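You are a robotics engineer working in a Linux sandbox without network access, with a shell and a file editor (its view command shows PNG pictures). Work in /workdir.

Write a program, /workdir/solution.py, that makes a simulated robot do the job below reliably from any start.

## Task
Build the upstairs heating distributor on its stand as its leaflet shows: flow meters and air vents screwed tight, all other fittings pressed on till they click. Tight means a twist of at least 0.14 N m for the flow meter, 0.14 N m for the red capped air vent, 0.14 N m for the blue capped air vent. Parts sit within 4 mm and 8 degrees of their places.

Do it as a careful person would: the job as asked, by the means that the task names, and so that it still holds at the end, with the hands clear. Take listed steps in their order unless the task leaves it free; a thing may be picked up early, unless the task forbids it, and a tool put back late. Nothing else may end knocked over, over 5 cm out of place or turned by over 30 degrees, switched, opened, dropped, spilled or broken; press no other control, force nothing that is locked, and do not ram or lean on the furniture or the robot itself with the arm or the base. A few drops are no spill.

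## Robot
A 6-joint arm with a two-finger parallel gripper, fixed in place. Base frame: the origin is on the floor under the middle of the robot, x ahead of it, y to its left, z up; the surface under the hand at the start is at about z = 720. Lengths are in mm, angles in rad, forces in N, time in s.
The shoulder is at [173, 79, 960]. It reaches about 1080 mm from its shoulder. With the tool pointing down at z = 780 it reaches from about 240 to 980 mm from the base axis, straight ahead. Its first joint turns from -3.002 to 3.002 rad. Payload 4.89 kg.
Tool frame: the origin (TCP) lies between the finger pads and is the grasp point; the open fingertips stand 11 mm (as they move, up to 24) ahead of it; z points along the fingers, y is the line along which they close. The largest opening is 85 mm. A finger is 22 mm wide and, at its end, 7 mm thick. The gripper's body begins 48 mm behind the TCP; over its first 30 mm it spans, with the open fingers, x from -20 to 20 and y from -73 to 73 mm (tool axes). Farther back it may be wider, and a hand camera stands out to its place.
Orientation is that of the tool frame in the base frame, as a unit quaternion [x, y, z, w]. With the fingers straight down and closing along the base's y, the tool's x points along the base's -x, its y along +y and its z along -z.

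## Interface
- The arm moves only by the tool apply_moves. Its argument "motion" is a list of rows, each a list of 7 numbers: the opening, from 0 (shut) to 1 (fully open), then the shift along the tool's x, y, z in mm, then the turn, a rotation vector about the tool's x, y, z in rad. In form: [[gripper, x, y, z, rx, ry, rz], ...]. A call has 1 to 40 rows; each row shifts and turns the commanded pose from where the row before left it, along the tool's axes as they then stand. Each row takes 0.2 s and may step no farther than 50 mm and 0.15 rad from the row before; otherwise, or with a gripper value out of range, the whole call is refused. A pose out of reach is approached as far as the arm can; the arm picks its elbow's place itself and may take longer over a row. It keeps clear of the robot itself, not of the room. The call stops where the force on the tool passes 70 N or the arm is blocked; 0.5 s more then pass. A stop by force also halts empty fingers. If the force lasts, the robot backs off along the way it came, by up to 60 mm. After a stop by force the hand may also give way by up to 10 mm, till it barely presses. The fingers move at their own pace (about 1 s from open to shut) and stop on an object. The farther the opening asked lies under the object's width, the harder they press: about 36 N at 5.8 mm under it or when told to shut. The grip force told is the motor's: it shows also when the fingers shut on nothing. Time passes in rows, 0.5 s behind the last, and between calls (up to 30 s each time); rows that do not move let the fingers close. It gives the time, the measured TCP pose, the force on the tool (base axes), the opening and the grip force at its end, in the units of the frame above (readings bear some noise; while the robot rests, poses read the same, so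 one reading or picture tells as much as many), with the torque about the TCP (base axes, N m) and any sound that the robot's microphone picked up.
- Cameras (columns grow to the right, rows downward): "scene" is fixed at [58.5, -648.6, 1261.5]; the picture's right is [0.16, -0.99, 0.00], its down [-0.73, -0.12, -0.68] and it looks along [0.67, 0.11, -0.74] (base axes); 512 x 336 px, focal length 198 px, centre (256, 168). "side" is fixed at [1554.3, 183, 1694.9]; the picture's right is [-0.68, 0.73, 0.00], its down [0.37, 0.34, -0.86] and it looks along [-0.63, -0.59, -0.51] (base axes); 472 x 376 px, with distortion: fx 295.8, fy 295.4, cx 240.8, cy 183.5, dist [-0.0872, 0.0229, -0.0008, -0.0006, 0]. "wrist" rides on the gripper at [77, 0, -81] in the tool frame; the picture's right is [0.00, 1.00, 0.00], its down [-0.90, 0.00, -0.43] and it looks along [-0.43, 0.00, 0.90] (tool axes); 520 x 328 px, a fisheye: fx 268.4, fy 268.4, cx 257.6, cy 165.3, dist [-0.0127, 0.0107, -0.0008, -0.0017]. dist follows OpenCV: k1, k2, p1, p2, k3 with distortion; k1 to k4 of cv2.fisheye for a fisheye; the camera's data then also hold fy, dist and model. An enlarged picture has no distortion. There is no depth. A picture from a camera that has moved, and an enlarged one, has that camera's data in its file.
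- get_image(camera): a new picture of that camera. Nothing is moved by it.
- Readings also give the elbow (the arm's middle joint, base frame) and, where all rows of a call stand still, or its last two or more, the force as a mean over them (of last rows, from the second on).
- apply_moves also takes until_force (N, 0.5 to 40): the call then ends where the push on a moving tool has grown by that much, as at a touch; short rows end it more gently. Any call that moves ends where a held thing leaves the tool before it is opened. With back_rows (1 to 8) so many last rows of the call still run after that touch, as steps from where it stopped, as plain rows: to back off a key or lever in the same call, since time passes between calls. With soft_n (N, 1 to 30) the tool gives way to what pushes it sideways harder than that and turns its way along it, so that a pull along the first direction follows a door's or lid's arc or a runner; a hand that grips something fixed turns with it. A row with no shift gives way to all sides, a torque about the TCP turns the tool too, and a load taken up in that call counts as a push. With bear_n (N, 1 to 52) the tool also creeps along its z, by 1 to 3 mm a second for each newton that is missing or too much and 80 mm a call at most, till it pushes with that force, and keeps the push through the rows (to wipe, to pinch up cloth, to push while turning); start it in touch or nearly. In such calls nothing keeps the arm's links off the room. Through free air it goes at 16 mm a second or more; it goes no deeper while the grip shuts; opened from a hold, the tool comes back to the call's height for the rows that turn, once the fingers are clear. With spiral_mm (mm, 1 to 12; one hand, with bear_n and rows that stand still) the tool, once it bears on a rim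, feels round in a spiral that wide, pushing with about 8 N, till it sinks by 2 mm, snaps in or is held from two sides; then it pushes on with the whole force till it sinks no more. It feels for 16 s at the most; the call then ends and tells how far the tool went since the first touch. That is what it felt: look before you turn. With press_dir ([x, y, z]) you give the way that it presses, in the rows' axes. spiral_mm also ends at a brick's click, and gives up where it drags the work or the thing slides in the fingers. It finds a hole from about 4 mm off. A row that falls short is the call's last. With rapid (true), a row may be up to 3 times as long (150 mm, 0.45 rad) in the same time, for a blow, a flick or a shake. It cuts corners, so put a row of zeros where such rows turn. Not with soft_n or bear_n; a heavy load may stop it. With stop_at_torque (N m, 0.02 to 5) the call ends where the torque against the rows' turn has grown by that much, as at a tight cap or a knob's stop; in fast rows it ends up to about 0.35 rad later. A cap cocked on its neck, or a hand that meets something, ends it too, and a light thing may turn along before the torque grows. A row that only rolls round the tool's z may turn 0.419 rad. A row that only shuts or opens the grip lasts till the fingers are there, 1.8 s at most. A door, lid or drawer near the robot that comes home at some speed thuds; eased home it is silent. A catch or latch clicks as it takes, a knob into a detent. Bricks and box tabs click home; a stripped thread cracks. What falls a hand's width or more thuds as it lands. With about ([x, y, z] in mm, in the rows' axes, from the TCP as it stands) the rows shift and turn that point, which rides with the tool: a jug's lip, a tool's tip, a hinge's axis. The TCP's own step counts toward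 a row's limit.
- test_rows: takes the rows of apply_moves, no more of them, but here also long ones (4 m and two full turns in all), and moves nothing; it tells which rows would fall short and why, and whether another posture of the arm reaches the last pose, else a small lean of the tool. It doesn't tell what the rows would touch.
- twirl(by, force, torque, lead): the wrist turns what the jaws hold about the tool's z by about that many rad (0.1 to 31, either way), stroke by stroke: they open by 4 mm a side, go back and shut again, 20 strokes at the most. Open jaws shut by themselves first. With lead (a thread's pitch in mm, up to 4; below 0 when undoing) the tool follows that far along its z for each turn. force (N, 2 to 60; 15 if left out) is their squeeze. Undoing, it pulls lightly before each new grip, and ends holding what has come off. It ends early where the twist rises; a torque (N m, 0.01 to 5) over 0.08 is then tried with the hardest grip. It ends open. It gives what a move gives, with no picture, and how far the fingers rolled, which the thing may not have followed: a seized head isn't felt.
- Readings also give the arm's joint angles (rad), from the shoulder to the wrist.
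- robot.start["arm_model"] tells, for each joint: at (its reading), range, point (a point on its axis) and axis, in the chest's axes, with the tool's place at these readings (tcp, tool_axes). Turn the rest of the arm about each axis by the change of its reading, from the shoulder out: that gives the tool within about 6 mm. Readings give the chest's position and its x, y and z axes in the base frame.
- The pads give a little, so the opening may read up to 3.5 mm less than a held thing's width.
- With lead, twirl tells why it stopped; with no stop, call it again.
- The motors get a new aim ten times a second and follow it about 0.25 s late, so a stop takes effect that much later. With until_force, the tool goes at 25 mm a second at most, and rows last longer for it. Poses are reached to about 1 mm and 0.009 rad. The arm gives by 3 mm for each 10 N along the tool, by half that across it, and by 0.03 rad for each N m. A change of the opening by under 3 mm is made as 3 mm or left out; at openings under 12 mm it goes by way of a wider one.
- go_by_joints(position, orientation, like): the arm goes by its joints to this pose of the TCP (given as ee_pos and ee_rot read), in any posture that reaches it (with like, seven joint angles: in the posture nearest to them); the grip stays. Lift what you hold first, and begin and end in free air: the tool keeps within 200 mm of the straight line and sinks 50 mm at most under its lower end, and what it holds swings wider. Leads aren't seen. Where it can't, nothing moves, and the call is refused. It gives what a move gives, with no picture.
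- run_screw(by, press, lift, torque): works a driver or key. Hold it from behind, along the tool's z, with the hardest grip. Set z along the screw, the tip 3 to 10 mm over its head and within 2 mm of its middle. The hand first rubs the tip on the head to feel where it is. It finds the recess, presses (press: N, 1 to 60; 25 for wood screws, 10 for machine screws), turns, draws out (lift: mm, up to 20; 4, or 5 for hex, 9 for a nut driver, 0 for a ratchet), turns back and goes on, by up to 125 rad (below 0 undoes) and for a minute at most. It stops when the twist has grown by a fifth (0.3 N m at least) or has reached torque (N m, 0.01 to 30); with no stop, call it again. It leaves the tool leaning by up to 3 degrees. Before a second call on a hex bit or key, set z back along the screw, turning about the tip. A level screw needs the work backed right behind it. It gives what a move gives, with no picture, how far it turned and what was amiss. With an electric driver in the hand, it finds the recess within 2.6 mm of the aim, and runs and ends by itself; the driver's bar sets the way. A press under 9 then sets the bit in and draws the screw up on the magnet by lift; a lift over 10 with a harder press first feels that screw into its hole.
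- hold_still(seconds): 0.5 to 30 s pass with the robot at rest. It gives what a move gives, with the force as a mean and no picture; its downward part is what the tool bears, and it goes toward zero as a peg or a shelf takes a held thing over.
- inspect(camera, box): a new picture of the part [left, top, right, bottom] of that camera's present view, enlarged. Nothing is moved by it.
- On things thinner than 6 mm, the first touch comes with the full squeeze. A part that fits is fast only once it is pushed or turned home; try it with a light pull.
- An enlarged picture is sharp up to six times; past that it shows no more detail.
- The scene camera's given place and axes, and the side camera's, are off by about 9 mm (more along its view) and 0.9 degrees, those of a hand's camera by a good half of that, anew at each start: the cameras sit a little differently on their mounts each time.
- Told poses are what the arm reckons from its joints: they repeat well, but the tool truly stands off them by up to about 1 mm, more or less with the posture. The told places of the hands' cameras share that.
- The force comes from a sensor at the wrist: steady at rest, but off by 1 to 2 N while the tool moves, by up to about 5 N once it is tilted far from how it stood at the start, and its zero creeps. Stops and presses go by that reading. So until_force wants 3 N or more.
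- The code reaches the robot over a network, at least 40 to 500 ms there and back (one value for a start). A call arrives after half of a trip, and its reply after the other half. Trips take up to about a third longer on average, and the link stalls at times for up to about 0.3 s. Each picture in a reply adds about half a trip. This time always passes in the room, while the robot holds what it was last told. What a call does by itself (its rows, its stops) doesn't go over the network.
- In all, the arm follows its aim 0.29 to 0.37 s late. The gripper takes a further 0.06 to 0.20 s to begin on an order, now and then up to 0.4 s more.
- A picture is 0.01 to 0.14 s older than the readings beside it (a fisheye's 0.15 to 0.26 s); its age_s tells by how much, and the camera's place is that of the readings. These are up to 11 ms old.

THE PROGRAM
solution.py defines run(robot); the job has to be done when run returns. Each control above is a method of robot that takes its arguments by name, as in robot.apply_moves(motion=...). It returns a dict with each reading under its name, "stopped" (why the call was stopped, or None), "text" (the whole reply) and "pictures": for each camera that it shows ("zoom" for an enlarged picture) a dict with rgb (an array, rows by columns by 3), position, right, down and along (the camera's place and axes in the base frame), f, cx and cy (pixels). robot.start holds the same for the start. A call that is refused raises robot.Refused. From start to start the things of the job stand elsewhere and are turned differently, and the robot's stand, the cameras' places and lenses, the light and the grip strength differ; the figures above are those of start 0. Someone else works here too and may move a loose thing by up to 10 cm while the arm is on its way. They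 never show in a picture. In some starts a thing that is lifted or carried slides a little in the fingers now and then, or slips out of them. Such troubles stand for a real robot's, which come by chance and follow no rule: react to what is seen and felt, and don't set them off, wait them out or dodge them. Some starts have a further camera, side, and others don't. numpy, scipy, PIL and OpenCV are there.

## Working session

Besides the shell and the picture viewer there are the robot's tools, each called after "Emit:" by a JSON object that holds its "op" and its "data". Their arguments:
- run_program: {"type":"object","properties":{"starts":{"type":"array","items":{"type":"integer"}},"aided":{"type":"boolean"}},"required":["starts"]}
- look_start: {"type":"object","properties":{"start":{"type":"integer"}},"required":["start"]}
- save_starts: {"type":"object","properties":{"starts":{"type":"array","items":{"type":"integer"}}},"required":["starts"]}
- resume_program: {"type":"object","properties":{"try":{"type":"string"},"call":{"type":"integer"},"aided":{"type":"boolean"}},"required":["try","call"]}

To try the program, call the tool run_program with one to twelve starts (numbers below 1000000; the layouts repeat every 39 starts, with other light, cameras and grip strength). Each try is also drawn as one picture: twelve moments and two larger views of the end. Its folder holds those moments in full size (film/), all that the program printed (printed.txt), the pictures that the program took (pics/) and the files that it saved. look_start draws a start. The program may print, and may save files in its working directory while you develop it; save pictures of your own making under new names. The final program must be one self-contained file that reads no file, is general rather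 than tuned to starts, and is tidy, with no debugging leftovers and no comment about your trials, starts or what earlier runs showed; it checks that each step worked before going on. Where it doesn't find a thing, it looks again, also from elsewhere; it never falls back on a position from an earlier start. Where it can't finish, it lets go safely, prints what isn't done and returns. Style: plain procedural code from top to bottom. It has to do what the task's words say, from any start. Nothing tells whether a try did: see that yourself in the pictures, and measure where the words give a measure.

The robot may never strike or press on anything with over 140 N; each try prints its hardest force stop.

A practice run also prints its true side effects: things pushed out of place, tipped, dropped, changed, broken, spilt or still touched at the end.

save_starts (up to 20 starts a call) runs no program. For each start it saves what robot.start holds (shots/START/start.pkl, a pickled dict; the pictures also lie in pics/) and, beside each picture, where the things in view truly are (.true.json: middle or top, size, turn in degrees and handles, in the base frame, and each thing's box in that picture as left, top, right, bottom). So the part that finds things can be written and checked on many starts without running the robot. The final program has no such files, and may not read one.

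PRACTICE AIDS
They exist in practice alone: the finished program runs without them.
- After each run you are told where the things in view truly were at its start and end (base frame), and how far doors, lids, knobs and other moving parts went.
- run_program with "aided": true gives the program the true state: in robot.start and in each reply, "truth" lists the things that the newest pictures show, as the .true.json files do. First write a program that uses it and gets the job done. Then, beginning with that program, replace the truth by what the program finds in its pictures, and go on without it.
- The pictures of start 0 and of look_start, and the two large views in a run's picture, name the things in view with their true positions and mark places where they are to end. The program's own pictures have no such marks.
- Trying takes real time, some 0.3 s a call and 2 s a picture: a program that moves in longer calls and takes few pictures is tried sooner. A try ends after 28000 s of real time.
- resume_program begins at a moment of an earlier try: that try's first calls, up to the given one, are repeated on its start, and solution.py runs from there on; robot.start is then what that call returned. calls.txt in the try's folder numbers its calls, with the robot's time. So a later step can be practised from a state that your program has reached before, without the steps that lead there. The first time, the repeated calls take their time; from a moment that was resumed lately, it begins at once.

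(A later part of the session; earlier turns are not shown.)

```bash
cd /workdir && cat src/d_motion.py src/e_plan.py
```

```text
# -------------------------------------------------------------------------------------------------------- motion

def note(reply, aim=None):
    """Keeps a reply's readings, and the pose that the next rows start from. Raises if the load is gone."""
    S.reply, S.width = reply, reply['width']
    S.heard += ' '.join(line for line in reply['text'].splitlines() if line.startswith('heard'))
    S.tool = frame(*reply['ee_pos'])
    S.tool[:3, :3] = Rotation.from_quat(reply['ee_rot']).as_matrix()
    S.aim = S.tool.copy()
    if aim is not None and not reply['stopped']:
        S.aim[:3, :3] = S.tool[:3, :3] @ Rotation.from_rotvec(turn_between(S.tool, aim).clip(-.007, .007)).as_matrix()
        S.aim[:3, 3] += (aim - S.tool)[:3, 3].clip(-.7, .7)
    if S.held and (S.width < S.opening + 2.5 or 'left the tool' in (reply['stopped'] or '')):
        part, S.held = S.held, None
        part.pose, part.last_seen = None, S.tool[:3, 3]
        raise RuntimeError(f'the {part.kind} left the fingers')


def follow(poses, **options):
    """Moves the tool through the poses and tells whether something stopped it."""
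    for first in range(0, len(poses), 40):
        batch = poses[first:first + 40]
        steps = inv(np.concatenate([[S.aim], batch[:-1]])) @ batch
        rows = np.c_[np.full(len(batch), S.opening / 85), steps[:, :3, 3], Rotation.from_matrix(steps[:, :3, :3]).as_rotvec()]
        note(S.robot.apply_moves(motion=rows.tolist(), **options), None if 'bear_n' in options else batch[-1])
        if S.reply['stopped'] or hindered():
            return True
    return False


def hindered():
    """Whether the arm's links met something in the last call, or its reach ended."""
    return any(sign in S.reply['text'] for sign in ('leant on', 'blocked', 'out of reach'))


def move_freely(poses):
    """Follows a way through free air. If something is in it, the arm goes back along it a little and raises."""
    way = np.concatenate([[S.aim], poses])
    if follow(poses) or norm((S.tool - poses[-1])[:3, 3]) > 6:
        reached = norm((way - S.tool)[:, :3] * (100, 100, 100, 1), axis=(1, 2)).argmin()
        follow(in_steps(posture_of(np.concatenate([[S.aim], way[:max(reached, 1)][::-1][:4]])), 47, .14))
        raise RuntimeError('something was in the way of the arm')


def grip(opening):
    S.opening = min(opening, 85)
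    follow(S.aim[None])


def sweep(goal):
    """Goes directly to a pose, where nothing can be in the way."""
    move_freely(in_steps(posture_of(np.array([S.aim, goal])), 47, .14))


def travel(goal):
    """Goes to a pose on a way that is clear of all that is mapped."""
    S.heading_for = goal
    map_room()
    load = placed(S.hold, load_points(S.held.kind)) if S.held else None
    chain = route(S.aim, goal, max(S.width, S.opening), load)
    if chain is None:
        raise RuntimeError('there is no clear way for the arm')
    move_freely(in_steps(chain, 47, .14))


def way_up(tools):
    """The steepest direction along the faces of the pads."""
    closing = tools[..., :3, 1]
    return unit(UP - closing * closing[..., 2:])


def backed_off(tools, distance):
    poses = tools + np.zeros(np.shape(distance) + (1, 1))
    poses[..., :3, 3] += np.asarray(distance)[..., None] * way_up(tools)
    return poses


def back_off(distance):
    """Rises along the faces of the pads, gently at first, as far as the arm reaches."""
    poses = backed_off(S.aim, np.r_[3, 9, np.arange(20, distance - 5, 20), distance])
    reached = np.logical_and.accumulate(span_of(posture_of(poses)) < 815)
    if reached[0] and follow(poses[reached]):
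        raise RuntimeError('the hand could not rise')


def height_over(goal):
    return (S.tool - goal)[:3, 3] @ way_up(goal)


def lower(goal, force, careful, beyond=0.):
    """Lowers the tool to a pose and beyond, the last part slowly, till the force grows. Tells how far above it ends."""
    above = (S.aim - goal)[:3, 3] @ way_up(goal)
    heights = np.r_[np.arange(above - 5, careful, -8), np.arange(min(careful, above - 1.5), -beyond, -1.5), -beyond]
    stopped = follow(backed_off(goal, heights), until_force=force)
    if hindered():
        raise RuntimeError('the arm could not go down')
    S.aim = backed_off(goal, height_over(goal) if stopped else -beyond)
    return height_over(goal)


def aiming(eye, target, heading):
    """The tool pose that puts the camera at an eye, looking at a target, with the picture's top toward a heading."""
    along, heading = np.broadcast_arrays(unit(target - eye), np.stack([np.cos(heading), np.sin(heading), 0 * heading], -1))
    right = unit(np.cross(along, heading))
    pose = frame(np.zeros(along.shape[:-1]))
    pose[..., :3, :] = np.stack([right, np.cross(along, right), along, eye + 0 * along], -1)
    return pose @ inv(LENS)


def picture(half):
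    """An enlarged picture of the middle of the wrist camera's view, once the arm has settled."""
    time.sleep(.5)
    box = [258 - half, max(165 - half, 0), 258 + half, min(165 + half, 328)]
    return new_view(S.robot.inspect(camera='wrist', box=box)['pictures']['zoom'])


def view_from(eye, target, heading, half):
    """A view from high over the table; the eye moves toward the robot or away from it as far as the arm needs."""
    inward = unit((SHOULDER - eye) * (1, 1, 0))
    eyes = eye + np.array(sorted(range(-200, 700, 10), key=abs))[:, None, None] * inward
    postures = posture_of(aiming(eyes, target, heading + np.array([0, .2, -.2])).reshape(-1, 4, 4))
    postures[:, 0] = postures[:, 0].clip(*HEADINGS)
    sweep(tool_at(postures[np.argmax(within_reach(postures) & (span_of(postures) < 797))]))
    return picture(half)


def viewpoint(point, distance, like, slant):
    """The best tool pose to see a point from a distance, at about a slant and turned about like another, or None."""
    slants, sides, headings = np.meshgrid(np.array([0, 13, 25, 38, 50]) * DEG, *[np.arange(16) * np.pi / 8] * 2)
    ways = frame(yaw=sides.ravel(), pitch=slants.ravel())[:, :3, 2]
    tools = aiming(point + distance * ways, point, headings.ravel())
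    sight = point + np.linspace(45, distance, 30)[:, None, None] * ways
    cost = (abs(slants.ravel() / DEG - slant) / 15 + Rotation.from_matrix((inv(like) @ tools)[:, :3, :3]).magnitude()
            + .3 * abs(posture_of(tools)[:, 5] - posture_of(like)[5]) + 4 * (1 - ramp(room_at(sight).min(0), 0, 25)))
    gaps = clearance(tools, 85)
    cost += 4 * (1 - ramp(gaps, 8, 30)) + 99 * (gaps < 8) + ramp(span_of(posture_of(tools)), 770, 813)
    cost += 2 * shunned(tools)
    return tools[cost.argmin()] if cost.min() < 99 else None


def look_at(point, distance, half, like=None, slant=25):
    """A close view of a point, from farther off if the hand has no room."""
    S.opening = 85
    map_room()
    for farther in (0, 60, 120, 200):
        tool = viewpoint(point, distance + farther, S.aim if like is None else like, slant)
        if tool is not None:
            travel(tool)
            view = picture(half)
            bare = bare_table(view, S.grid) & S.table & (S.clutter < 70)
            S.clutter[bare], S.bare[bare] = 0, True
            return view
    raise RuntimeError('the camera gets no close view')


# ------------------------------------------------------------------------------------------------------ planning

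# Where the pads can take each family: the pinch's pose (it closes along its y), its width, the spins about the
# part's axis that it allows, how far the fingertips may go past it, and what it costs. Parts go on by a free one.
ALL_ROUND, BOTH_WAYS = np.arange(24) * 15 * DEG, np.array([0, np.pi])
PINCHES = {
    'bar': [(frame(-35, 0, 16), 32, BOTH_WAYS, (2, 8), 0)],
    'clip': [(frame(z=14), 55, BOTH_WAYS, (2, 6, 10), 0), (frame(z=18, yaw=np.pi / 2), 20, BOTH_WAYS, (3, 7), 3)],
    'vent': [(frame(z=25), 30, ALL_ROUND, (2, 6, 12), 0), (frame(z=25, roll=np.pi / 2), 50, BOTH_WAYS, (2, 7), 3)],
    'meter': [(frame(z=21), 26, ALL_ROUND, (1,), 0), (frame(z=21), 26, ALL_ROUND, (6,), -1),
              (frame(z=29, roll=np.pi / 2), 58, BOTH_WAYS, (2, 7), 3)],
    'actuator': [(frame(z=29), 40, ALL_ROUND, (2, 7, 12), 0), (frame(z=25.75, roll=np.pi / 2), 51.5, BOTH_WAYS, (4, 10), 3)],
    'handle': [(frame(z=15), 54, BOTH_WAYS, (-2, 2, 7), 0), (frame(z=9, yaw=np.pi / 2), 19, BOTH_WAYS, (1, 5), 0),
               (frame(z=8, roll=np.pi / 2), 16, BOTH_WAYS, (2, 6), 3)],
    'dial': [(frame(z=21), 37.5, ALL_ROUND, (2, 8), 0), (frame(z=14, roll=np.pi / 2), 28, BOTH_WAYS, (2, 8), 3)],
}
SCREWED = ('vent', 'meter')
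STANDOFF = 60


def access_cost(tools, width, spare):
    """What it costs to come down to each pose with the fingers open by some spare, and to leave again."""
    gaps = clearance(tools, width)
    for height in (0, 15, 35, STANDOFF):
        alive = gaps > -1
        if alive.any():
            gaps[alive] = np.minimum(gaps[alive], clearance(backed_off(tools[alive], height), width + spare))
    lean = np.arccos(-tools[:, 2, 2].clip(-1, 1)) / (45 * DEG)
    stretch = ramp(span_of(posture_of(tools)), 760, 813)
    cost = 6 * (1 - ramp(gaps, 0, 12)) ** 2 + 25 * (gaps < 1.5) + lean ** 2 + 2 * stretch ** 2 + 3 * shunned(tools)
    return np.where(gaps > -1, cost, np.inf)


def pinches_for(kind, pose):
    """The ways to take a part from above at a pose, whatever lies round it.

    Each has the tool's pose in the part's axes as it comes down, and as it holds. The two differ where a bar on
    its rests is met a little aslant, to spare the arm's reach, and then squares itself between the pads.
    """
    grasps, leans = [], np.array([0, 5, -5, 10, -10] if family(kind) == 'bar' and pose[2, 3] < TOP + 22 else [0]) * DEG
    for pinch, width, spins, depths, extra in PINCHES[family(kind)]:
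        spin, swing, depth, lean = (a.ravel() for a in np.meshgrid(spins, np.arange(-24, 24) * 7.5 * DEG, depths, leans))
        pads = frame(yaw=spin) @ pinch if family(kind) != 'bar' else pinch @ frame(yaw=spin)
        hand = frame(pitch=swing) @ DOWN @ frame(z=depth - finger_reach(width))
        poses, holds = pads @ frame(roll=lean) @ hand, pads @ hand
        tools = pose @ poses
        tilt = abs(tools[:, 2, 1])
        costs = extra + .25 * (max(depths) - depth) + 25 * tilt ** 2 + 10 * abs(lean)
        grasps += [SimpleNamespace(pose=poses[i], held=holds[i], width=width, free=not extra, swing=abs(swing[i]), cost=costs[i])
                   for i in np.flatnonzero((tools[:, 2, 2] < -np.cos(65 * DEG)) & (tilt < .55))]
    return grasps


def grasps_of(part):
    """The ways to take a part where it is, the cheapest first; none if it lies under something."""
    points = placed(part.pose, (load_points(part.kind) + MIDDLE[part.kind] / 4) / 1.25)
    if S.heights[cells_of(points)].max() > points[:, 2].max() - TOP + 15:
        return []
    grasps = pinches_for(part.kind, part.pose)
    for width in {grasp.width for grasp in grasps}:
        alike = [grasp for grasp in grasps if grasp.width == width]
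        tools = part.pose @ np.array([grasp.pose for grasp in alike])
        for grasp, wide, narrow in zip(alike, access_cost(tools, width, 16), access_cost(tools, width, 9) + 1.5):
            grasp.cost, grasp.spare = grasp.cost + min(wide, narrow), 16 if wide < narrow else 9
    return sorted((grasp for grasp in grasps if grasp.cost < np.inf), key=lambda grasp: grasp.cost)


def free_spots(part):
    """Places of bare table with room round them, near a part and the stand, and what each costs."""
    site = gap_to(height_map(planned_solids(SEATS)) > 0) < 20
    points, gap = S.grid[::4, ::4], gap_to(~S.bare | site | (S.heights > 0))[::4, ::4]
    reach = distance_out(points)
    cost = (norm(points - middle(part), axis=-1) / 250 + norm(points - S.stand[:3, 3], axis=-1) / 400
            + 8 * (1 - ramp(gap, 20, 80)) ** 2 + ((reach - 780).clip(0) / 60) ** 2 + ((480 - reach).clip(0) / 60) ** 2)
    cost[gap < 32] = np.inf
    spots = []
    while len(spots) < 16 and cost.min() < np.inf:
        spot = points.reshape(-1, 3)[cost.argmin()]
        spots.append((*spot[:2], cost.min()))
        cost[norm(points - spot, axis=-1) < 55] = np.inf
    return np.reshape(spots, (-1, 3))


def onward_cost(kind, goals):
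    """What it costs at each of several poses, alike but for place and turn, to take a part for its next move."""
    upright = resting(kind, 0, 0, 0, 0)
    most = 1 if goals[0, 2, 2] > .9 else 61
    grasps = [grasp for grasp in pinches_for(kind, goals[0]) if grasp.free and grasp.swing < most * DEG
              and off_table(np.array([goals[0], upright]) @ grasp.pose, grasp.width + 12).all()]
    grasps = sorted(grasps, key=lambda grasp: grasp.cost)[:16]
    costs = [access_cost(goals @ grasp.pose, grasp.width, 12) + (grasp.swing / (45 * DEG)) ** 2 for grasp in grasps]
    return np.min(costs + [np.full(len(goals), 40.)], 0)


def cheapest(part, grasps, goals, goal_costs, final):
    """The cheapest move of a part to one of the goals by one of the grasps, or None."""
    best = None
    for grasp in grasps:
        bound = best.cost if best else np.inf
        tools = goals @ grasp.held
        hopeful = np.flatnonzero((grasp.cost + goal_costs < bound) & (tools[:, 2, 2] < -np.cos(65 * DEG)))
        if len(hopeful):
            rolls = abs(posture_of(tools[hopeful])[:, 5] - posture_of(part.pose @ grasp.pose)[5])
            costs = grasp.cost + goal_costs[hopeful] + access_cost(tools[hopeful], grasp.width, 9) + .15 * rolls
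            if costs.min() < bound:
                best = SimpleNamespace(part=part, grasp=grasp, goal=goals[hopeful[costs.argmin()]], cost=costs.min(), final=final)
    return best


def plan(part, seat=None):
    """A part's next move: onto a seat if it stands upright, else to a free spot, nearer to upright if possible."""
    map_room(part)
    kind, grasps, upright = family(part.kind), grasps_of(part), part.pose[2, 2] > .9
    if seat is not None and (upright or kind == 'bar'):
        spins = {'bar': [0], 'dial': [0], 'clip': BOTH_WAYS, 'handle': BOTH_WAYS}.get(kind, ALL_ROUND)
        most = 1 if kind in SCREWED else 46 if kind == 'bar' else 16
        fitting = [grasp for grasp in grasps if grasp.free and grasp.swing < most * DEG]
        move = cheapest(part, fitting, seat @ frame(yaw=spins), np.zeros(len(spins)), True)
        if move:
            return move
    spots = free_spots(part)
    if kind == 'bar' or not len(spots) or not grasps:
        return None
    x, y, cost = np.repeat(spots, 12, 0).T
    yaw = np.tile(ALL_ROUND[::2], len(spots))
    options = [(resting(part.kind, x, y, yaw, 0), 10)]
    if part.pose[2, 2] < -.7:
        options = [(resting(part.kind, x, y, yaw, pitch), 20) for pitch in (np.pi / 2, -np.pi / 2)]
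    if not upright:
        level = placed(part.pose, CORNERS[part.kind])[:, 2].min()
        options.append((frame(x, y, TOP, yaw) @ frame(*-middle(part)[:2], -level) @ part.pose, 28))
    moves = []
    for goals, extra in options:
        if not moves or min(move.cost for move in moves) > extra + cost.min():
            moves += filter(None, [cheapest(part, grasps, goals, extra + cost + onward_cost(part.kind, goals), False)])
    return min(moves, key=lambda move: move.cost, default=None)


def hemmed_in(part):
    """Whether a loose fitting will be hard to take once all that comes before its turn is on the stand."""
    turn = max(index for index, seat in enumerate(SEATS) if seat[0] == part.kind)
    planned = planned_solids(SEATS[:turn])
    if family(part.kind) == 'bar' or gap_to(height_map(planned) > 0)[cells_of(middle(part))] > 80:
        return False
    map_room(part, planned=planned)
    return not any(grasp.cost < (8 if part.pose[2, 2] > .9 else 5) for grasp in grasps_of(part))


def out_of_reach(part):
    """Whether a loose fitting lies so far off that the arm gets no good hold of it."""
    if family(part.kind) == 'bar' or distance_out(middle(part)) < 950:
        return False
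    map_room(part)
    return not any(grasp.cost < 12 for grasp in grasps_of(part))


def best_stroke(part, hold):
    """The best way to draw a fitting nearer with the side of a held bar, whose far end dips down beside it."""
    slants, centre = np.r_[-70:-19:10, 20:71:10] * DEG, middle(part)
    options = np.meshgrid(slants, (0, 20 * DEG), np.array([9, 16, 24]) * DEG, (-242, 174), (55, 85, 115, 150))
    slant, veer, dip, end, length = (a.ravel() for a in options)
    side, yaw = np.sign(slant), np.arctan2(*(centre - SHOULDER)[1::-1]) + slant
    bar = (frame(*centre[:2], TOP, yaw) @ frame(42 - 45 * dip, -52 * side, 4, 0, dip)
           @ frame(yaw=np.pi * (end < 0)) @ frame(-end))
    way, shares = frame(yaw=yaw + side * (np.pi / 2 + veer))[:, :3, 0], np.linspace(0, 1, 7)[:, None, None]
    tools = frame(*np.moveaxis(shares * (length[:, None] + 18) * way, -1, 0)) @ bar @ inv(hold)
    load = placed(hold, load_points('return bar'))
    gaps = clearance(np.concatenate([tools, backed_off(tools[[0, -1]], STANDOFF)]), 32, load).min(0)
    track = centre + shares[2:] * length[:, None] * way
    room = np.minimum(room_at(track), gap_to(~S.table)[cells_of(track)]).min(0)
    cost = (6 * (1 - ramp(gaps, 0, 15)) ** 2 + 8 * (1 - ramp(room, 15, 45)) ** 2 + length / 50 + 15 * dip ** 2 + 2 * veer
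            + (distance_out(track[-1]) - 945).clip(0) / 5)
    cost[(gaps < 2) | (room < 15)] = np.inf
    return SimpleNamespace(cost=cost.min(), tools=tools[:, cost.argmin()], end=track[-1, cost.argmin()])


def plan_raking(bar, part):
    """The best way to take a bar out of its cradles to draw a fitting nearer with it, or None."""
    map_room(bar)
    grasps = {(grasp.held[0, 2].round(2), grasp.held[1, 1].round()): grasp for grasp in grasps_of(bar)[::-1]
              if grasp.swing < 46 * DEG and grasp.cost < 8}
    map_room(bar, part)
    moves = [SimpleNamespace(part=bar, grasp=grasp, cost=grasp.cost + best_stroke(part, inv(grasp.held)).cost)
             for grasp in grasps.values()]
    return min((move for move in moves if move.cost < np.inf), key=lambda move: move.cost, default=None)
```

```bash
cd /workdir && cat src/f_find.py src/g_work.py
```

```text
# ------------------------------------------------------------------------------------------------ finding things

ON_SEAT = .25       # the least match of a fitting that stands on its seat


def rise():
    """Lifts the hand high over the table."""
    posture = posture_of(S.aim)
    posture[2] += max(0, TOP + 480 - S.aim[2, 3])
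    posture[1] = min(posture[1], np.sqrt(800 ** 2 - posture[2] ** 2))
    sweep(tool_at(posture))


def find_stand():
    """Looks down for the stand, first where the hand is, then from over other parts of the table that it has seen."""
    facing, seen = np.arctan2(*(S.aim[:3, 3] - SHOULDER)[1::-1]), []
    for share, reach in ((.5, 600), (.25, 600), (.75, 600), (.5, 600), (.3, 800), (.7, 800), (.5, 800)):
        below, S.tint = frame(*SHOULDER[:2], TOP, facing), None
        view = view_from(*placed(below, [(560, 0, 600), (reach, 0, 0)]), facing + np.pi, 225)
        S.stand = spot_stand(view)
        if S.stand is not None:
            return
        plane = plane_under(view)
        x, y, _ = (plane[bare_table(view, plane)] - SHOULDER).T
        seen += list(np.arctan2(y, x)[abs(np.hypot(x, y) - 660) < 120])
        facing = np.quantile(seen or [facing], share)
    raise RuntimeError('the stand is nowhere to be seen')


def scan():
    """Two rows of overlapping views of the whole table, and some of the stand."""
    stations = [((x, -110, 500), (x, -110, 0), -90, 170) for x in range(-420, 481, 150)]
    stations += [((x, 170, 520), (x, 170, 0), 90, 190) for x in range(480, -421, -150)]
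    stations += [((x, y, 440), (-20, -70, 20), heading, 135)
                 for x, y, heading in ((-150, -70, 90), (0, 60, 45), (150, -70, 0), (0, -200, 45), (-60, -40, 180))]
    yaw = np.arctan2(S.stand[1, 0], S.stand[0, 0])
    rise()
    return [view_from(*placed(S.stand, [eye, target]), yaw + heading * DEG, half) for eye, target, heading, half in stations]


def spot_missing(views, wary=False):
    """Gives poses to the missing parts that the views show, and takes their outlines off the map of clutter."""
    missing = [part for part in S.parts if part.pose is None]
    for part in missing:
        if family(part.kind) == 'bar':
            part.pose = spot_bar(part.kind, views)
    strangers = spot_fittings(views, wary)
    for part in missing:
        if part.pose is not None:
            near = (gap_to(height_map(solids_of(SHAPES[part.kind], part.pose)) > 0) < 12) & (S.clutter < 75)
            if family(part.kind) == 'bar':
                S.clutter[near] = S.clutter[near].clip(0, 25)
                near = (abs(placed(inv(part.pose), S.grid)[..., :2] - (-35, 0)) < (45, 40)).all(-1) & (S.clutter < 75)
            S.clutter[near] = 0
            S.bare |= near & S.table
    S.clutter = np.where(S.clutter < 70, cv2.morphologyEx(S.clutter, cv2.MORPH_OPEN, np.ones((5, 5), np.uint8)), S.clutter)
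    return strangers


def survey():
    rise()
    find_stand()
    views = scan()
    if calibrate(views) > 1.5:
        raise RuntimeError('the views do not agree with each other')
    S.stand = fit([evidence(view, STAND, S.stand, [], 25) for view in views[-5:]], STAND, S.stand, 2, .1)[0]
    lay_grid()
    map_clutter(views)
    S.refuted = 3 * spot_missing(views)
    S.surveyed = True


def search(part):
    """Looks for a missing part: round the place where it was last seen, from several sides, then all over the table."""
    if part.last_seen is not None:
        ground, views, part.last_seen = np.r_[part.last_seen[:2], TOP + 20], [], None
        for distance, slant, turn in ((380, 0, 0), (330, 25, 90), (300, 25, 90), (260, 38, 90)):
            views.append(look_at(ground, distance, 165, S.aim @ frame(yaw=turn * DEG), slant))
            if len(views) > 1:
                spot_missing(views, True)
            if part.pose is not None:
                return
        for seat in SEATS[2:]:
            if seat[0] == part.kind and not is_filled(seat) and norm((seat_pose(seat)[:3, 3] - ground)[:2]) < 40:
                pose, match = match_on_seat(part, seat_pose(seat), views)
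                if match > ON_SEAT:
                    part.pose = pose
                    return
    spot_missing(scan())


def refute(part):
    """Gives up what was believed about a part's pose. It will be looked for from there."""
    part.pose, part.last_seen = None, middle(part)
    S.refuted.append(part.last_seen)


def recheck(part, like):
    """Looks closely at a loose part and corrects its pose. Gives the view, or None if the part isn't there."""
    rough, part.last_seen, bar = part.pose, middle(part), family(part.kind) == 'bar'
    view = look_at(placed(rough, [(0, 0, 34)])[0], 240, 165, like) if bar else look_at(middle(part), 200, 120, like)
    if bar:
        pose, match = fit_bar(part.kind, rough, [view], (0, 1, 5))
        seen = match > .2
    elif part.last_seen[2] > TOP + 50:
        pose, match = match_on_seat(part, rough, [view])
        seen = match > ON_SEAT
    else:
        match = match_part(part.kind, placed(rough, [anchor_of(part.kind)])[0], [view], known_solids(part),
                           np.arccos(rough[2, 2].clip(-1, 1)))
        pose, seen = match.pose, match.trust > 2.4
    if not seen:
        refute(part)
        S.setbacks.append(view.tool)
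        return None
    part.pose = along_needle(part.kind, pose, [view])
    return view


def confirm(part, views):
    """Refines a part's pose with a last view from over it. Raises if that doesn't show it."""
    shape = SHAPES[part.kind]
    if family(part.kind) == 'bar':
        pose = fit_bar(part.kind, part.pose, views, (0, 1, 2, 4, 5))[0]
        match = fit_bar(part.kind, pose, views[-1:], ())[1]
    else:
        patches = [evidence(view, shape, part.pose, known_solids(part), 15) for view in views]
        pose = fit(patches, shape, part.pose, .7, .1)[0]
        match = quality(patches[-1:], shape, pose)[0]
    if match < .15:
        raise RuntimeError(f'the {part.kind} is no longer where it was')
    part.pose = along_needle(part.kind, pose, views)


def measure_bar(bar, seat):
    """Measures the pose of a bar on the stand, and tells whether it lies right down in its cradles."""
    point = placed(seat, [(0, 0, 34)])[0]
    views = [look_at(point, 220, 150, S.stand @ frame(yaw=yaw) @ DOWN) for yaw in (np.pi / 2, -np.pi / 2)]
    bar.pose, match = fit_bar(bar.kind, seat, views, (0, 1, 2, 4, 5))
    off = inv(seat) @ bar.pose
    if match < .2:
        bar.pose, bar.last_seen = None, point
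    elif (abs(off[:3, 3]) < 4.5).all() and abs(off[2, 0]) < 2 * DEG:
        bar.pose = fit_bar(bar.kind, seat, views, (0, 1, 5))[0]
        return True
    return False


# ------------------------------------------------------------------------------------------------------ handling

THREAD_PITCH, THREAD_TURN, TIGHT = 2, 18.5, .2      # mm, rad from the first bite to the stop, N m
SHIFTS = (0, 1.5, -1.5, 3, -3)                      # where a thing is tried that doesn't go in at once
RIM = 9.5                                           # a fitting that stops higher over its seat is on the stud's rim


def take(move, view):
    """Comes down over a part, shuts the fingers on it and lifts it."""
    part, grasp = move.part, move.grasp
    S.opening = grasp.width + grasp.spare
    travel(backed_off(part.pose @ grasp.pose, STANDOFF))
    confirm(part, [view, picture(165 if family(part.kind) == 'bar' else 130)])
    goal = part.pose @ grasp.pose
    if norm(turn_between(S.aim, goal)) > .4:
        raise RuntimeError(f'the {part.kind} is not turned as it seemed')
    sweep(backed_off(goal, STANDOFF - 10))
    if lower(goal, 7, 3) > 2.5:
        raise RuntimeError(f'a finger met something beside the {part.kind}')
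    grip(grasp.width - 8)
    if not grasp.width - 4.5 < S.width < grasp.width + 2.5:
        grip(max(S.width + 8, grasp.width + grasp.spare))
        refute(part)
        raise RuntimeError(f'the fingers did not shut on the {part.kind} as they should')
    missed = (inv(S.tool) @ goal)[:3, 3]
    S.held, S.hold = part, frame(missed[0], 0, missed[2]) @ inv(grasp.held)
    back_off(STANDOFF)


def let_go(pose):
    """Opens the fingers, leaves the load at a pose and rises."""
    S.held.pose, S.held = pose, None
    grip(S.width + 10)
    back_off(STANDOFF)


def bring(goal):
    """Carries the load over a pose and tells where the tool has to go to put it there."""
    travel(backed_off(goal @ inv(S.hold), 45 if family(S.held.kind) == 'bar' else 30))
    S.heard = ''
    return goal @ inv(S.hold)


def set_down(pose):
    """Puts the load down on the table."""
    goal = bring(pose)
    if lower(goal, 4, 6, 5) > 7 and lower(goal, 8, 6, 5) > 7 and pose is not S.held.pose:
        raise RuntimeError(f'something lies where the {S.held.kind} was to go')
    let_go(pose)


def hop_down(goal, force, beyond, hop=7):
    """Lifts the load a little, moves it over a goal close by and lowers it there. Tells how far above it ends."""
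    if height_over(goal) < 25:
        sweep(backed_off(goal, height_over(goal) + hop))
    return lower(goal, force, 12, beyond)


def feel_along(goal, way, rim):
    """Lowers the load gently, and while it stops on a rim, again a little to either side. Ends at the deepest goal."""
    heights = []
    for shift in SHIFTS:
        heights.append(hop_down(frame(*shift * way) @ goal, 10, 8))
        if heights[-1] < rim:
            break
    deepest = frame(*SHIFTS[np.argmin(heights)] * way) @ goal
    if min(heights) < heights[-1]:
        hop_down(deepest, 10, 8)
    return deepest


def lay_in(bar):
    """Lowers a bar into its cradles, feeling along where a collar catches on one of them."""
    seat = next(seat_pose(seat) for seat in SEATS if seat[0] == bar.kind)
    feel_along(bring(seat), seat[:3, 0], 3.5)
    let_go(seat)
    bar.fitted = measure_bar(bar, seat)
    if not bar.fitted:
        raise RuntimeError(f'the {bar.kind} does not lie right in its cradles')


def rake(part):
    """Draws a fitting nearer with the bar in the hand, if there is a clear stroke. It then has to be found again."""
    map_room(part)
    stroke = best_stroke(part, S.hold)
    if stroke.cost < np.inf:
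        travel(backed_off(stroke.tools[0], STANDOFF))
        if lower(stroke.tools[0], 6, 6) < 3:
            part.pose, part.last_seen = None, stroke.end
            follow(in_steps(posture_of(stroke.tools), 5, .1), until_force=6)
            sweep(frame(*8 * unit((stroke.tools[0] - stroke.tools[-1])[:3, 3])) @ S.aim)
        back_off(STANDOFF)


def clicked():
    return max(S.heard.rfind('snap'), S.heard.rfind('click')) > S.heard.rfind('pop')


def find_stud(goal):
    """Lowers the load onto its stud, feeling round if it stops on the rim. Gives the tool's goal as it was felt."""
    if lower(goal, 10, 15, 3) < RIM or clicked():
        return goal
    follow(np.array([S.aim] * 3), bear_n=10, spiral_mm=5, press_dir=(-UP @ S.aim[:3, :3]).tolist())
    if height_over(goal) > RIM + 1 and not clicked():
        raise RuntimeError(f'the {S.held.kind} did not find its stud')
    return backed_off(S.tool, -height_over(goal))


def push_home(part, seat):
    """Pushes with the shut fingertips on the top of a fitting that sits on its seat."""
    top = placed(seat, [(0, 0, 16 if family(part.kind) == 'handle' else 2 * MIDDLE[part.kind][2])])[0]
    goal = frame(*top - S.aim[:3, 3]) @ S.aim @ frame(z=-finger_reach(0))
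    grip(0)
    sweep(backed_off(goal, 20))
    lower(goal, 38, 8, 18)
    back_off(STANDOFF)


def press_on(part, seat):
    """Presses the load onto its seat till it clicks; with the fingertips if it slides in the grip first.

    A clip has no stud to guide it: it is felt over its cradle, and pressed at several places along the bar.
    """
    clip, goal = part.kind == 'clip', bring(seat)
    goal = feel_along(goal, seat[:3, 1], 7.5) if clip else find_stud(goal)
    for shift in SHIFTS if clip else [0]:
        if not clicked():
            hop_down(frame(*shift * seat[:3, 0]) @ goal, 26, 11, 7 if clip else 3)
    if height_over(goal) > 7 and not clicked():
        raise RuntimeError(f'the {part.kind} does not go down on its seat')
    let_go(seat)
    if not clicked():
        push_home(part, seat)
    part.fitted = clicked()
    if not part.fitted:
        raise RuntimeError(f'the {part.kind} did not click')


def twirl(by):
    """Turns the fitting on its thread. Tells whether the twist has grown till it is tight."""
    note(S.robot.twirl(by=by, force=15, torque=TIGHT, lead=THREAD_PITCH * np.sign(by)))
    S.opening = S.width
    return 'torque asked for' in (S.reply['stopped'] or '')


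def screw_on(part, seat):
    """Sets the load on its thread and turns it till it is tight. One that binds early is turned back off."""
    goal, wide = find_stud(bring(seat)), S.width + 10
    S.held, part.pose, rolled = None, seat, 0
    for by in (3, 31, 31):
        tight = twirl(by)
        rolled += S.reply['fingers rolled']
        if tight:
            break
        S.opening = max(S.width, wide)
        height = goal[2, 3] + max(THREAD_TURN - rolled, 0) * THREAD_PITCH / (2 * np.pi)
        move_freely(np.array([S.aim, backed_off(S.aim, height - S.aim[2, 3])]))
    part.fitted = tight and rolled > .6 * THREAD_TURN
    if tight and not part.fitted:
        twirl(-rolled - 2)
        grip(wide)
    back_off(STANDOFF)
    if not part.fitted:
        raise RuntimeError(f'the {part.kind} did not screw down')


def carry_out(move, view):
    kind = family(move.part.kind)
    take(move, view)
    if not move.final:
        set_down(move.goal)
    elif kind == 'bar':
        lay_in(move.part)
    elif kind in SCREWED:
        screw_on(move.part, move.goal)
    else:
        press_on(move.part, move.goal)


def move_part(part, seat, move):
    """Looks at a part, plans its move anew from what is seen, and makes it. Tells whether there was a way."""
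    view = recheck(part, part.pose @ move.grasp.pose if move else None)
    move = view and plan(part, seat)
    if move:
        carry_out(move, view)
    return bool(move) or not view


def recover():
    """Gets the hand empty and clear after a setback.

    A bar that it holds goes on the stand, and a fitting back where it was; if that keeps failing, straight down.
    """
    back_off(STANDOFF)
    if S.held and S.upsets > 2:
        lower(backed_off(S.aim, TOP - S.aim[2, 3]), 5, 30)
        let_go(S.tool @ S.hold)
    elif S.held and family(S.held.kind) == 'bar':
        lay_in(S.held)
    elif S.held:
        set_down(S.held.pose)
    S.upsets = 0


def mislaid():
    """The parts that have gone from where they were last seen and haven't been looked for yet."""
    return [part for part in S.parts if part.pose is None and part.last_seen is not None]


def make_room(part, radius):
    """Moves the nearest loose fitting round a part away. Tells whether there was one that could be moved."""
    others = sorted(loose_parts(), key=lambda other: norm(middle(other) - middle(part)))[1:]
    for other in [other for other in others if norm(middle(other) - middle(part)) < radius]:
        move = plan(other)
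        if move and move_part(other, None, move):
            return True
    return False


def advance(seat):
    """Does the next thing that it takes to fill a seat."""
    kind, pose = seat[0], seat_pose(seat)
    loose = [part for part in loose_parts() if part.kind == kind]
    if mislaid() or not loose:
        search((mislaid() + [part for part in S.parts if part.kind == kind and part.pose is None])[0])
        return
    options = [(part, plan(part, pose)) for part in loose]
    part, move = min(options, key=lambda option: option[1].cost if option[1] else np.inf)
    if not move_part(part, pose, move) and not make_room(part, 130):
        raise RuntimeError(f'the fingers find no way to the {kind}')


def draw_in():
    """Does the next thing that it takes to get all fittings within reach, with the return bar as a rake."""
    bar, seat = S.parts[1], SEATS[1]
    if mislaid() or not bar.fitted:
        advance(seat)
        return
    far = sorted(filter(out_of_reach, loose_parts()), key=lambda part: distance_out(middle(part)))
    if not recheck(far[0], None) or not out_of_reach(far[0]):
        return
    move = plan_raking(bar, far[0])
    if (move is None or move.cost > 8) and make_room(far[0], 170):
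        return
    move = move or next(filter(None, (plan_raking(bar, part) for part in far[1:])), None)
    if move is None:
        raise RuntimeError(f'the {far[0].kind} is out of reach')
    bar.fitted = False
    view = recheck(bar, bar.pose @ move.grasp.pose)
    if view:
        take(move, view)
        for part in far:
            rake(part)
        lay_in(bar)


def persist(action, done, attempts):
    """Repeats an action till it is done, recovering from each setback. Tells whether it got done."""
    for _ in range(attempts):
        try:
            if S.upsets:
                recover()
            if done():
                return True
            action()
        except (RuntimeError, S.robot.Refused) as setback:
            print(f'Setback: {setback}.')
            S.upsets += 1
            S.setbacks.append(S.heading_for)
    return done()


def clear_site():
    """Moves the loose fittings away that the distributor would hem in."""
    for part in loose_parts():
        persist(lambda: move_part(part, None, plan(part)), lambda: part.pose is None or not hemmed_in(part), 3)


def fill_seat(seat):
    return persist(lambda: advance(seat), lambda: is_filled(seat), 16)


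def assemble():
    """Goes through the leaflet's steps, and tells whether all got done. No step is begun before the last is whole."""
    for step in STEPS:
        clear_site()
        if not all([fill_seat(seat) for seat in step]):
            return False
        if step is STEPS[0]:
            persist(draw_in, lambda: S.parts[1].fitted and not mislaid() and not any(map(out_of_reach, loose_parts())), 20)
            if not fill_seat(SEATS[1]):
                return False
    return True


def run(robot):
    S.robot, S.held, S.opening, S.heard, S.upsets, S.setbacks = robot, None, 85, '', 0, []
    S.tint, S.mount_fix, S.refuted, S.surveyed = None, np.eye(4), [], False
    S.parts = [SimpleNamespace(kind=kind, pose=None, last_seen=None, fitted=False) for kind, _, _ in SEATS]
    note(robot.start)
    S.heading_for = S.tool
    done = persist(survey, lambda: S.surveyed, 3) and assemble()
    persist(rise, lambda: S.aim[2, 3] > TOP + 400, 5)
    if not done:
        print('Not done. Still to be put on:', ', '.join(part.kind for part in S.parts if not part.fitted))
```

```bash
cd /workdir && cat dev/harness.py dev/build.py dev/t7.py dev/t6.py dev/t10.py dev/reg.sh; nproc; free -g
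```

```text
# ===== dev harness
import pickle, base64, zlib, os, sys, traceback
np.set_printoptions(precision=1, suppress=True, linewidth=200)
LOG = []; TRACE = open('trace.txt', 'w')
def tr(*a): print(*a, file=TRACE, flush=True)
PLAIN = ('hardest press of base, trunk or arm so far','stops so far','t','ee_pos','ee_rot','ft_force','torque','width','finger_force','joint angles','elbow','chest position','chest axes','mean force',"joints allow a turn about the tool's z of")
class Spy:
    def __init__(s, robot): s.r, s.start, s.Refused, s.n = robot, robot.start, robot.Refused, OPT.get('call', 0)
    def __getattr__(s, name):
        def call(**kw):
            r = getattr(s.r, name)(**kw); s.n += 1
            who = [f.name for f in traceback.extract_stack()[:-1] if f.name not in ('follow','move_freely','call','run','_run','assemble','fill_seat','carry_out','wrapped','persist','<lambda>','advance','move_part') and f.filename.endswith('solution.py')]
            who = '/'.join(who[-3:])
            if 'truth' in r: S.truth = r['truth']
            if name == 'inspect':
                p = r['pictures']['zoom']
                state = dict(tool=S.tool, width=S.width, held=S.held and S.held.kind, hold=getattr(S, 'hold', None), fix=S.mount_fix, tint=S.tint, stand=getattr(S, 'stand', None), parts=[(q.kind, q.pose, q.fitted) for q in S.parts])
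                LOG.append((s.n, who, {k: v for k, v in p.items() if k != 'rgb'}, cv2.imencode('.png', np.ascontiguousarray(p['rgb'], np.uint8))[1], r.get('truth'), state))
                tr(s.n, who, 'picture', truth_of(S.held.kind, S.tool @ S.hold, True) if S.held else '')
            else:
                extra = ['STOP' if 'changed by as much' in l else l[:260] for l in r['text'].split('\n') if l.split(':')[0] not in PLAIN and l]
                tr(s.n, who, len(kw.get('motion', [])), {k: v for k, v in kw.items() if k not in ('motion', 'press_dir')} or '', 't', r['t'], r['ee_pos'], 'F', r['ft_force'], 'T', r['torque'], 'w', r['width'], *extra)
            return r
        return call
NAMES = {'clip':'saddle clip','meter':'flow meter','red vent':'red capped air vent','blue vent':'blue capped air vent','actuator':'valve actuator','red dial':'red dial thermometer','blue dial':'blue dial thermometer'}
def truth_of(kind, pose, tool=False):
    c = placed(pose, [MIDDLE[kind]])[0]
    tt = [x for x in getattr(S, 'truth', []) if x['name'] == NAMES.get(kind, kind) or ('handle' in kind and 'handle' in x['name'] and kind.split()[0] in x['name'])]
    if not tt: return f'{kind}: no truth'
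    x = min(tt, key=lambda x: norm(c - x['centre'])); e = x['centre'] - c
    ax = pose[:3, 2] if abs(pose[2, 2]) < .7 else pose[:3, 0]
    return f"{kind}: truth-belief {e @ S.tool[:3, :3] if tool else e} yaw {x['yaw']} vs {np.degrees(np.arctan2(ax[1], ax[0])):.0f} tilt {x['tilt']} vs {np.degrees(np.arccos(pose[2, 2].clip(-1, 1))):.0f}"
def wrap(name, after=None, before=None):
    f = globals()[name]
    def wrapped(*a, **k):
        if before: before(*a)
        r = f(*a, **k)
        if after: after(r, *a)
        return r
    globals()[name] = wrapped
def state():
    d = {k: v for k, v in vars(S).items() if k not in ('robot', 'room', 'heights', 'grid', 'reply', 'truth', 'filled', 'views')}
    d['clutter'] = S.clutter.round().astype(np.uint16)
    return zlib.compress(pickle.dumps(d))
def checkpoint(*a): open(f'state_{S.robot.n:04d}.bin', 'wb').write(state()); tr('=== checkpoint', S.robot.n, a[0][0] if a else '', 'cpu', round(time.process_time()), 'wall', round(time.time() - T0))
wrap('fill_seat', before=checkpoint)
wrap('recheck', after=lambda r, part, *a: tr('   recheck', r is not None, truth_of(part.kind, part.pose) if part.pose is not None else None))
wrap('measure_bar', after=lambda r, bar, seat: bar.pose is not None and tr('   bar', r, (inv(S.stand) @ bar.pose)[:3, 3], truth_of(bar.kind, bar.pose)))
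wrap('search', after=lambda r, part: tr('!!! search', part.kind, part.pose is not None and (placed(inv(S.stand), [middle(part)])[0], truth_of(part.kind, part.pose))))
wrap('draw_in', before=checkpoint)
wrap('rake', before=lambda p: tr('--- rake', p.kind, placed(inv(S.stand), [middle(p)])[0], round(distance_out(middle(p)))), after=lambda r, p: tr('--- raked to', placed(inv(S.stand), [p.last_seen])[0], p.pose is None))
wrap('lower', after=lambda r, *a: tr('   above', round(r, 1)))
wrap('carry_out', before=lambda m, view: tr('--- move', m.part.kind, 'final' if m.final else 'to spot', 'cost', round(m.cost, 1), 'w', m.grasp.width, m.grasp.spare, 'swing', round(m.grasp.swing / DEG), 'from', placed(inv(S.stand), [middle(m.part)])[0], 'to', (inv(S.stand) @ m.goal)[:3, 3]))
_print = print
def print(*a, **k):
    _print(*a, **k)
    if 'file' not in k: tr('!!!', *a)
_run = run; T0 = time.time()
def run(robot):
    spy = Spy(robot)
    try:
        if 'state' in OPT:
            d = pickle.loads(zlib.decompress(base64.b64decode(OPT['state']))); S.refuted, S.upsets = [], 0; vars(S).update(d); S.robot = spy
            keep, stand = S.clutter.astype(np.float32), S.stand; S.stand = S.map_pose @ frame(650, 450); lay_grid(); S.clutter, S.stand = keep, stand
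            note(robot.start, S.aim)
            exec(OPT.get('code', 'assemble()'), globals())
        else:
            exec(OPT.get('pre', ''), globals())
            _run(spy)
    except (Exception, SystemExit):
        print(traceback.format_exc()[-900:])
    finally:
        pickle.dump(LOG, open('log.pkl', 'wb'))
        print('filled', sum(p.fitted for p in S.parts), 't', S.reply['t'], 'cpu', round(time.process_time()), 'wall', round(time.time() - T0))
# build.py [final] [state=FILE] [pre=CODE] [code=CODE]
import sys,glob,base64,re
src=''.join(open(f).read() for f in sorted(glob.glob('/workdir/src/*.py')))
if 'final' not in sys.argv:
    opt=dict(a.split('=',1) for a in sys.argv[1:])
    if 'state' in opt:
        opt['call']=int(re.search(r'state_(\d+)',opt['state']).group(1)); opt['state']=base64.b64encode(open(opt['state'],'rb').read()).decode()
    src+='\nOPT = '+repr(opt)+'\n'+open('/workdir/dev/harness.py').read()
compile(src,'solution.py','exec'); open('/workdir/solution.py','w').write(src); print(len(src.splitlines()),'lines')
# survey vision on logged runs: t7.py folder...   (saves the state for planning tests)
import sys; sys.path.insert(0,'dev')
from off import *
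import os
cv2.setNumThreads(1)
def kind_of(name):
    if 'handle' in name: return name.split()[0]+' handle'
    return NAMES[name]
def survey(folder):
    V=views_of(folder); S.tint=None; S.mount_fix=np.eye(4); S.held=None; S.refuted=[]; S.stand=None; T={}; Q=[]; E=[]
    for v in V:
        v.paints=M.paints_of(v.rgb,v.lens[0,0]/(v.told[2,3]-720))
        if 'find_stand' in v.who and S.stand is None: S.stand=M.spot_stand(v); first=v is V[0]
        if 'scan' in v.who or 'find_stand' in v.who:
            for x in v.truth or []: T[x['name'],tuple(x['centre'])]=x
    T=list(T.values()); V=[v for v in V if 'scan' in v.who][:19]; res=M.calibrate(V)
    S.stand=M.fit([M.evidence(v,M.STAND,S.stand,[],25) for v in V[-5:]],M.STAND,S.stand,2,.1)[0]
    S.parts=[types.SimpleNamespace(kind=k,pose=None,last_seen=None,fitted=False) for st in M.STEPS for k,_,_ in st]
    M.lay_grid(); M.map_clutter(V); D=[]; mp=M.match_part; M.match_part=lambda *a:(D.append(mp(*a)),D[-1])[1]; t=time.time(); rest=M.spot_missing(V); M.match_part=mp; S.refuted=3*rest; D=[m for m in D if any(p.pose is m.pose for p in S.parts) or any((M.middle(m)==c).all() for c in rest)]
    fb=[x for x in T if x['name']=='flow bar'][0]; e=np.linalg.inv(M.frame(*fb['centre'][:2],720,np.radians(fb['yaw']))@M.frame(34,150))@S.stand
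    sp=lambda c:M.placed(np.linalg.inv(S.stand),[c])[0,:2].round()
    print(folder,first,'calib %.2f'%res,'stand',e[:2,3],'%.2f'%np.degrees(e[1,0]),'base',sp(M.SHOULDER),'t %.0f'%(time.time()-t),len(T))
    for p in S.parts:
        if p.pose is None: print('   MISSING',p.kind); continue
        c=M.middle(p); m=[m for m in D if m.pose is p.pose]; tt=[x for x in T if x['name'] in NAMES and kind_of(x['name'])==p.kind or 'handle' in x['name'] and kind_of(x['name'])==p.kind]
        if not tt: Q.append((p.kind[0]+p.kind.split()[1][0],sp(c).tolist(),round(p.pose[2,2]),round(sum(m[0].quality),2))); continue
        x=min(tt,key=lambda x:np.linalg.norm(c[:2]-x['centre'][:2])); ax=p.pose[:3,2] if x['tilt']>45 else p.pose[:3,0]
        dy=(np.degrees(np.arctan2(ax[1],ax[0]))-x['yaw']+180)%360-180; dy=(dy+90)%180-90 if p.kind=='clip' else 0 if 'dial' in p.kind else dy
        tilt=np.degrees(np.arccos(p.pose[2,2].clip(-1,1)))
        E.append((np.linalg.norm((c-x['centre'])[:2]),abs(dy)))
        if np.linalg.norm(c-x['centre'])>(7 if 'bar' in p.kind else 4.5) or min(abs(dy),abs(abs(dy)-90) if x['tilt']>45 else 99)>9 or abs(tilt-x['tilt'])>10 or (m and sum(m[0].quality)<1.2):
            print(f"   {p.kind:12s} at {sp(c)} err {(c-x['centre']).round(1)} yaw {dy:.0f} tilt {tilt:.0f}/{x['tilt']}",(round(m[0].score),np.array(m[0].quality)) if m else '')
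    for m in D:
        if not any(p.pose is m.pose for p in S.parts) and m.trust>2.3: print('   unused',m.kind,sp(M.middle(m)),round(m.trust,2))
    pickle.dump([(m.kind,sp(M.middle(m)),m.score,m.quality,any(p.pose is m.pose for p in S.parts),m.pose[2,2]) for m in D],open('states/D'+folder.split('start')[-1]+'.pkl','wb'))
    print('   err',np.median(E,0),'min trust',min((round(m.trust,2),m.kind) for m in D if any(p.pose is m.pose for p in S.parts)),'odd',[q for q in Q if q[2]!=('d'==q[0][1])])
    S.aim=S.tool=V[-1].tool; S.truth=T
    os.makedirs('states',exist_ok=True); pickle.dump({k:v for k,v in vars(S).items() if k not in('room','heights','grid')},open('states/'+folder.split('start')[-1]+'.pkl','wb'))
if __name__=='__main__':
    for f in sys.argv[1:]: survey(f)
# offline planning test on saved survey states: t6.py N...
import sys; sys.path.insert(0,'dev')
from off import *
import zlib
cv2.setNumThreads(1)
def load(s):
    d=pickle.load(open(f'states/{s}.pkl','rb')) if '/' not in s else pickle.loads(zlib.decompress(open(s,'rb').read()))
    S.refuted=[]; S.setbacks=[]; S.heard=''; vars(S).update(d); keep,stand=S.clutter.astype(np.float32),S.stand; S.stand=S.map_pose@M.frame(650,450); M.lay_grid(); S.clutter,S.stand=keep,stand; S.held=None
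def sp(c): return M.placed(np.linalg.inv(S.stand),[c])[0,:2].round()
class Fake:
    t=0
    def apply_moves(s,motion,**kw):
        T=S.aim.copy()
        for r in motion:
            assert np.linalg.norm(r[1:4])<50 and np.linalg.norm(r[4:])<.15,r
            D=np.eye(4); D[:3,3]=r[1:4]; D[:3,:3]=Rot.from_rotvec(r[4:]).as_matrix(); T=T@D
        s.t+=.2*len(motion)+.7
        return dict(ee_pos=T[:3,3],ee_rot=Rot.from_matrix(T[:3,:3]).as_quat(),width=S.opening+(8 if S.held else 0),stopped=None,text='')
def do(m):
    p,g=m.part,m.grasp; txt=f" {p.kind[:5]}{'>' if not m.final else '='}{m.cost:.0f}"+('' if m.final or m.goal[2,2]>.9 else 'L')
    try:
        M.look_at(M.middle(p),300 if 'bar' in p.kind else 200,100,p.pose@g.pose); S.opening=g.width+g.spare
        M.travel(M.backed_off(p.pose@g.pose,M.STANDOFF)); S.held,S.hold=p,np.linalg.inv(g.held); S.width=g.width; S.opening=g.width-8
        M.travel(M.backed_off(m.goal@g.held,45 if 'bar' in p.kind else 30))
    except RuntimeError as e: txt+=' !!'+str(e)
    if m.final and M.family(p.kind) in M.SCREWED:
        M.map_room(p); c=M.clearance(m.goal@g.pose@M.frame(yaw=M.ALL_ROUND),g.width+14); c=c[c>-90].min()
        if c<-1.5: txt+=f'(twirl {c:.0f})'
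    if 'bar' in p.kind:
        q=M.placed(np.linalg.inv(p.pose),S.grid); S.clutter[(abs(q[...,1])<32)&(q[...,0]>-260)&(q[...,0]<195)&(abs(abs(q[...,0])-102)>14)&(S.clutter<70)]=0
    S.held=None; p.pose=m.goal; p.fitted=m.final; S.aim=S.tool=M.backed_off(m.goal@g.held,M.STANDOFF)
    return txt
def dry():
    S.robot=Fake(); S.opening=85; M.picture=lambda half: None; M.bare_table=lambda v,g: np.zeros(g.shape[:2],bool); out=''; n=0; t=time.time()
    for step in M.STEPS:
        for p in M.loose_parts():
            if M.hemmed_in(p):
                m=M.plan(p); out+=' RESCUE'+(do(m) if m else f' {p.kind} {sp(M.middle(p))} NO PLAN'); n+=1
        for seat in step:
            kind=seat[0]; txt=''; worst=0
            for k in range(5):
                loose=[p for p in M.loose_parts() if p.kind==kind]; moves=[M.plan(p,M.seat_pose(seat)) for p in loose]
                if not any(moves):
                    p=[p for p in S.parts if p.kind==kind and not p.fitted][0]; worst=99
                    txt+=f' {kind} NO PLAN '+str(None if p.pose is None else (sp(M.middle(p)),np.linalg.norm((M.middle(p)-M.SHOULDER)[:2]).round())); p.pose=M.seat_pose(seat); p.fitted=True; break
                m=min(filter(None,moves),key=lambda m:m.cost); txt+=do(m); n+=1; worst=max(worst,m.cost-(0 if m.final else 10 if m.goal[2,2]>.9 else 28))
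                if m.final: break
            if worst>18 or k>2 or '!' in txt or '(' in txt or '-v' in sys.argv: out+=' |'+txt
    print(n,'moves; travel %.0f cpu %.0f'%(S.robot.t,time.time()-t),out,flush=True)
if __name__=='__main__':
    for s in sys.argv[1:]:
        if s[0]!='-': load(s); print(s,end=': '); dry()
import sys; sys.path.insert(0,'dev')
from t6 import *
def fake_move(p,seat,m):
    m=M.plan(p,seat); print(f'  move {p.kind} {sp(M.middle(p))} -> {sp(m.goal[:3,3])} c{m.cost:.0f}',end=''); p.pose=m.goal; return True
def fake_take(m,v): S.held,S.hold=m.part,np.linalg.inv(m.grasp.held); print(f'  take sw{m.grasp.swing/M.DEG:.0f} c{m.cost:.1f}',end='')
def fake_rake(p):
    M.map_room(p); k=M.best_stroke(p,S.hold); print(f'  rake {p.kind} r{M.distance_out(M.middle(p)):.0f} c{k.cost:.1f}->{M.distance_out(k.end):.0f}',end='')
    if k.cost<np.inf: p.pose=M.frame(*(k.end-M.middle(p)))@p.pose
def fake_lay(b,s): S.held=None; b.fitted=True
M.move_part,M.take,M.rake,M.lay_in=fake_move,fake_take,fake_rake,fake_lay; M.recheck=lambda p,l:True
for s in sys.argv[1:]:
    load(s); t=time.time(); print(s,end=':')
    for p,seat in zip(S.parts[:2],M.SEATS):
        q=M.placed(np.linalg.inv(p.pose),S.grid); S.clutter[(abs(q[...,1])<32)&(q[...,0]>-260)&(q[...,0]<195)&(abs(abs(q[...,0])-102)>14)&(S.clutter<70)]=0
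        p.pose=M.seat_pose(seat); p.fitted=True
    for k in range(8):
        if not any(map(M.out_of_reach,M.loose_parts())): print(' DONE',end=''); break
        try: M.draw_in()
        except RuntimeError as e: print(' !!',e,end=''); break
    print(' t',round(time.time()-t))
cd /workdir; (python dev/t7.py runs/022_start{35,37,17,20,21} runs/014_start{1,10,11} runs/017_start{4,6} > /tmp/o1.txt &  python dev/t7.py runs/019_start{0,2,3,8,9,13} runs/014_start5 runs/022_start{29,23,30} > /tmp/o2.txt; wait) 2>&1 | tail -3; cat /tmp/o1.txt /tmp/o2.txt | sed 's/np.float64//g; s/True calib.*//; s/runs.//; s/odd \[\]//; s/err \[[^]]*\] min trust//' | cut -c1-150 | tr '\n' ' ' | sed 's/ 0\([12]\)/\n0\1/g; s/  */ /g'
2
               total        used        free      shared  buff/cache   available
Mem:               3           0           3           0           0           3
Swap:              0           0           0
```

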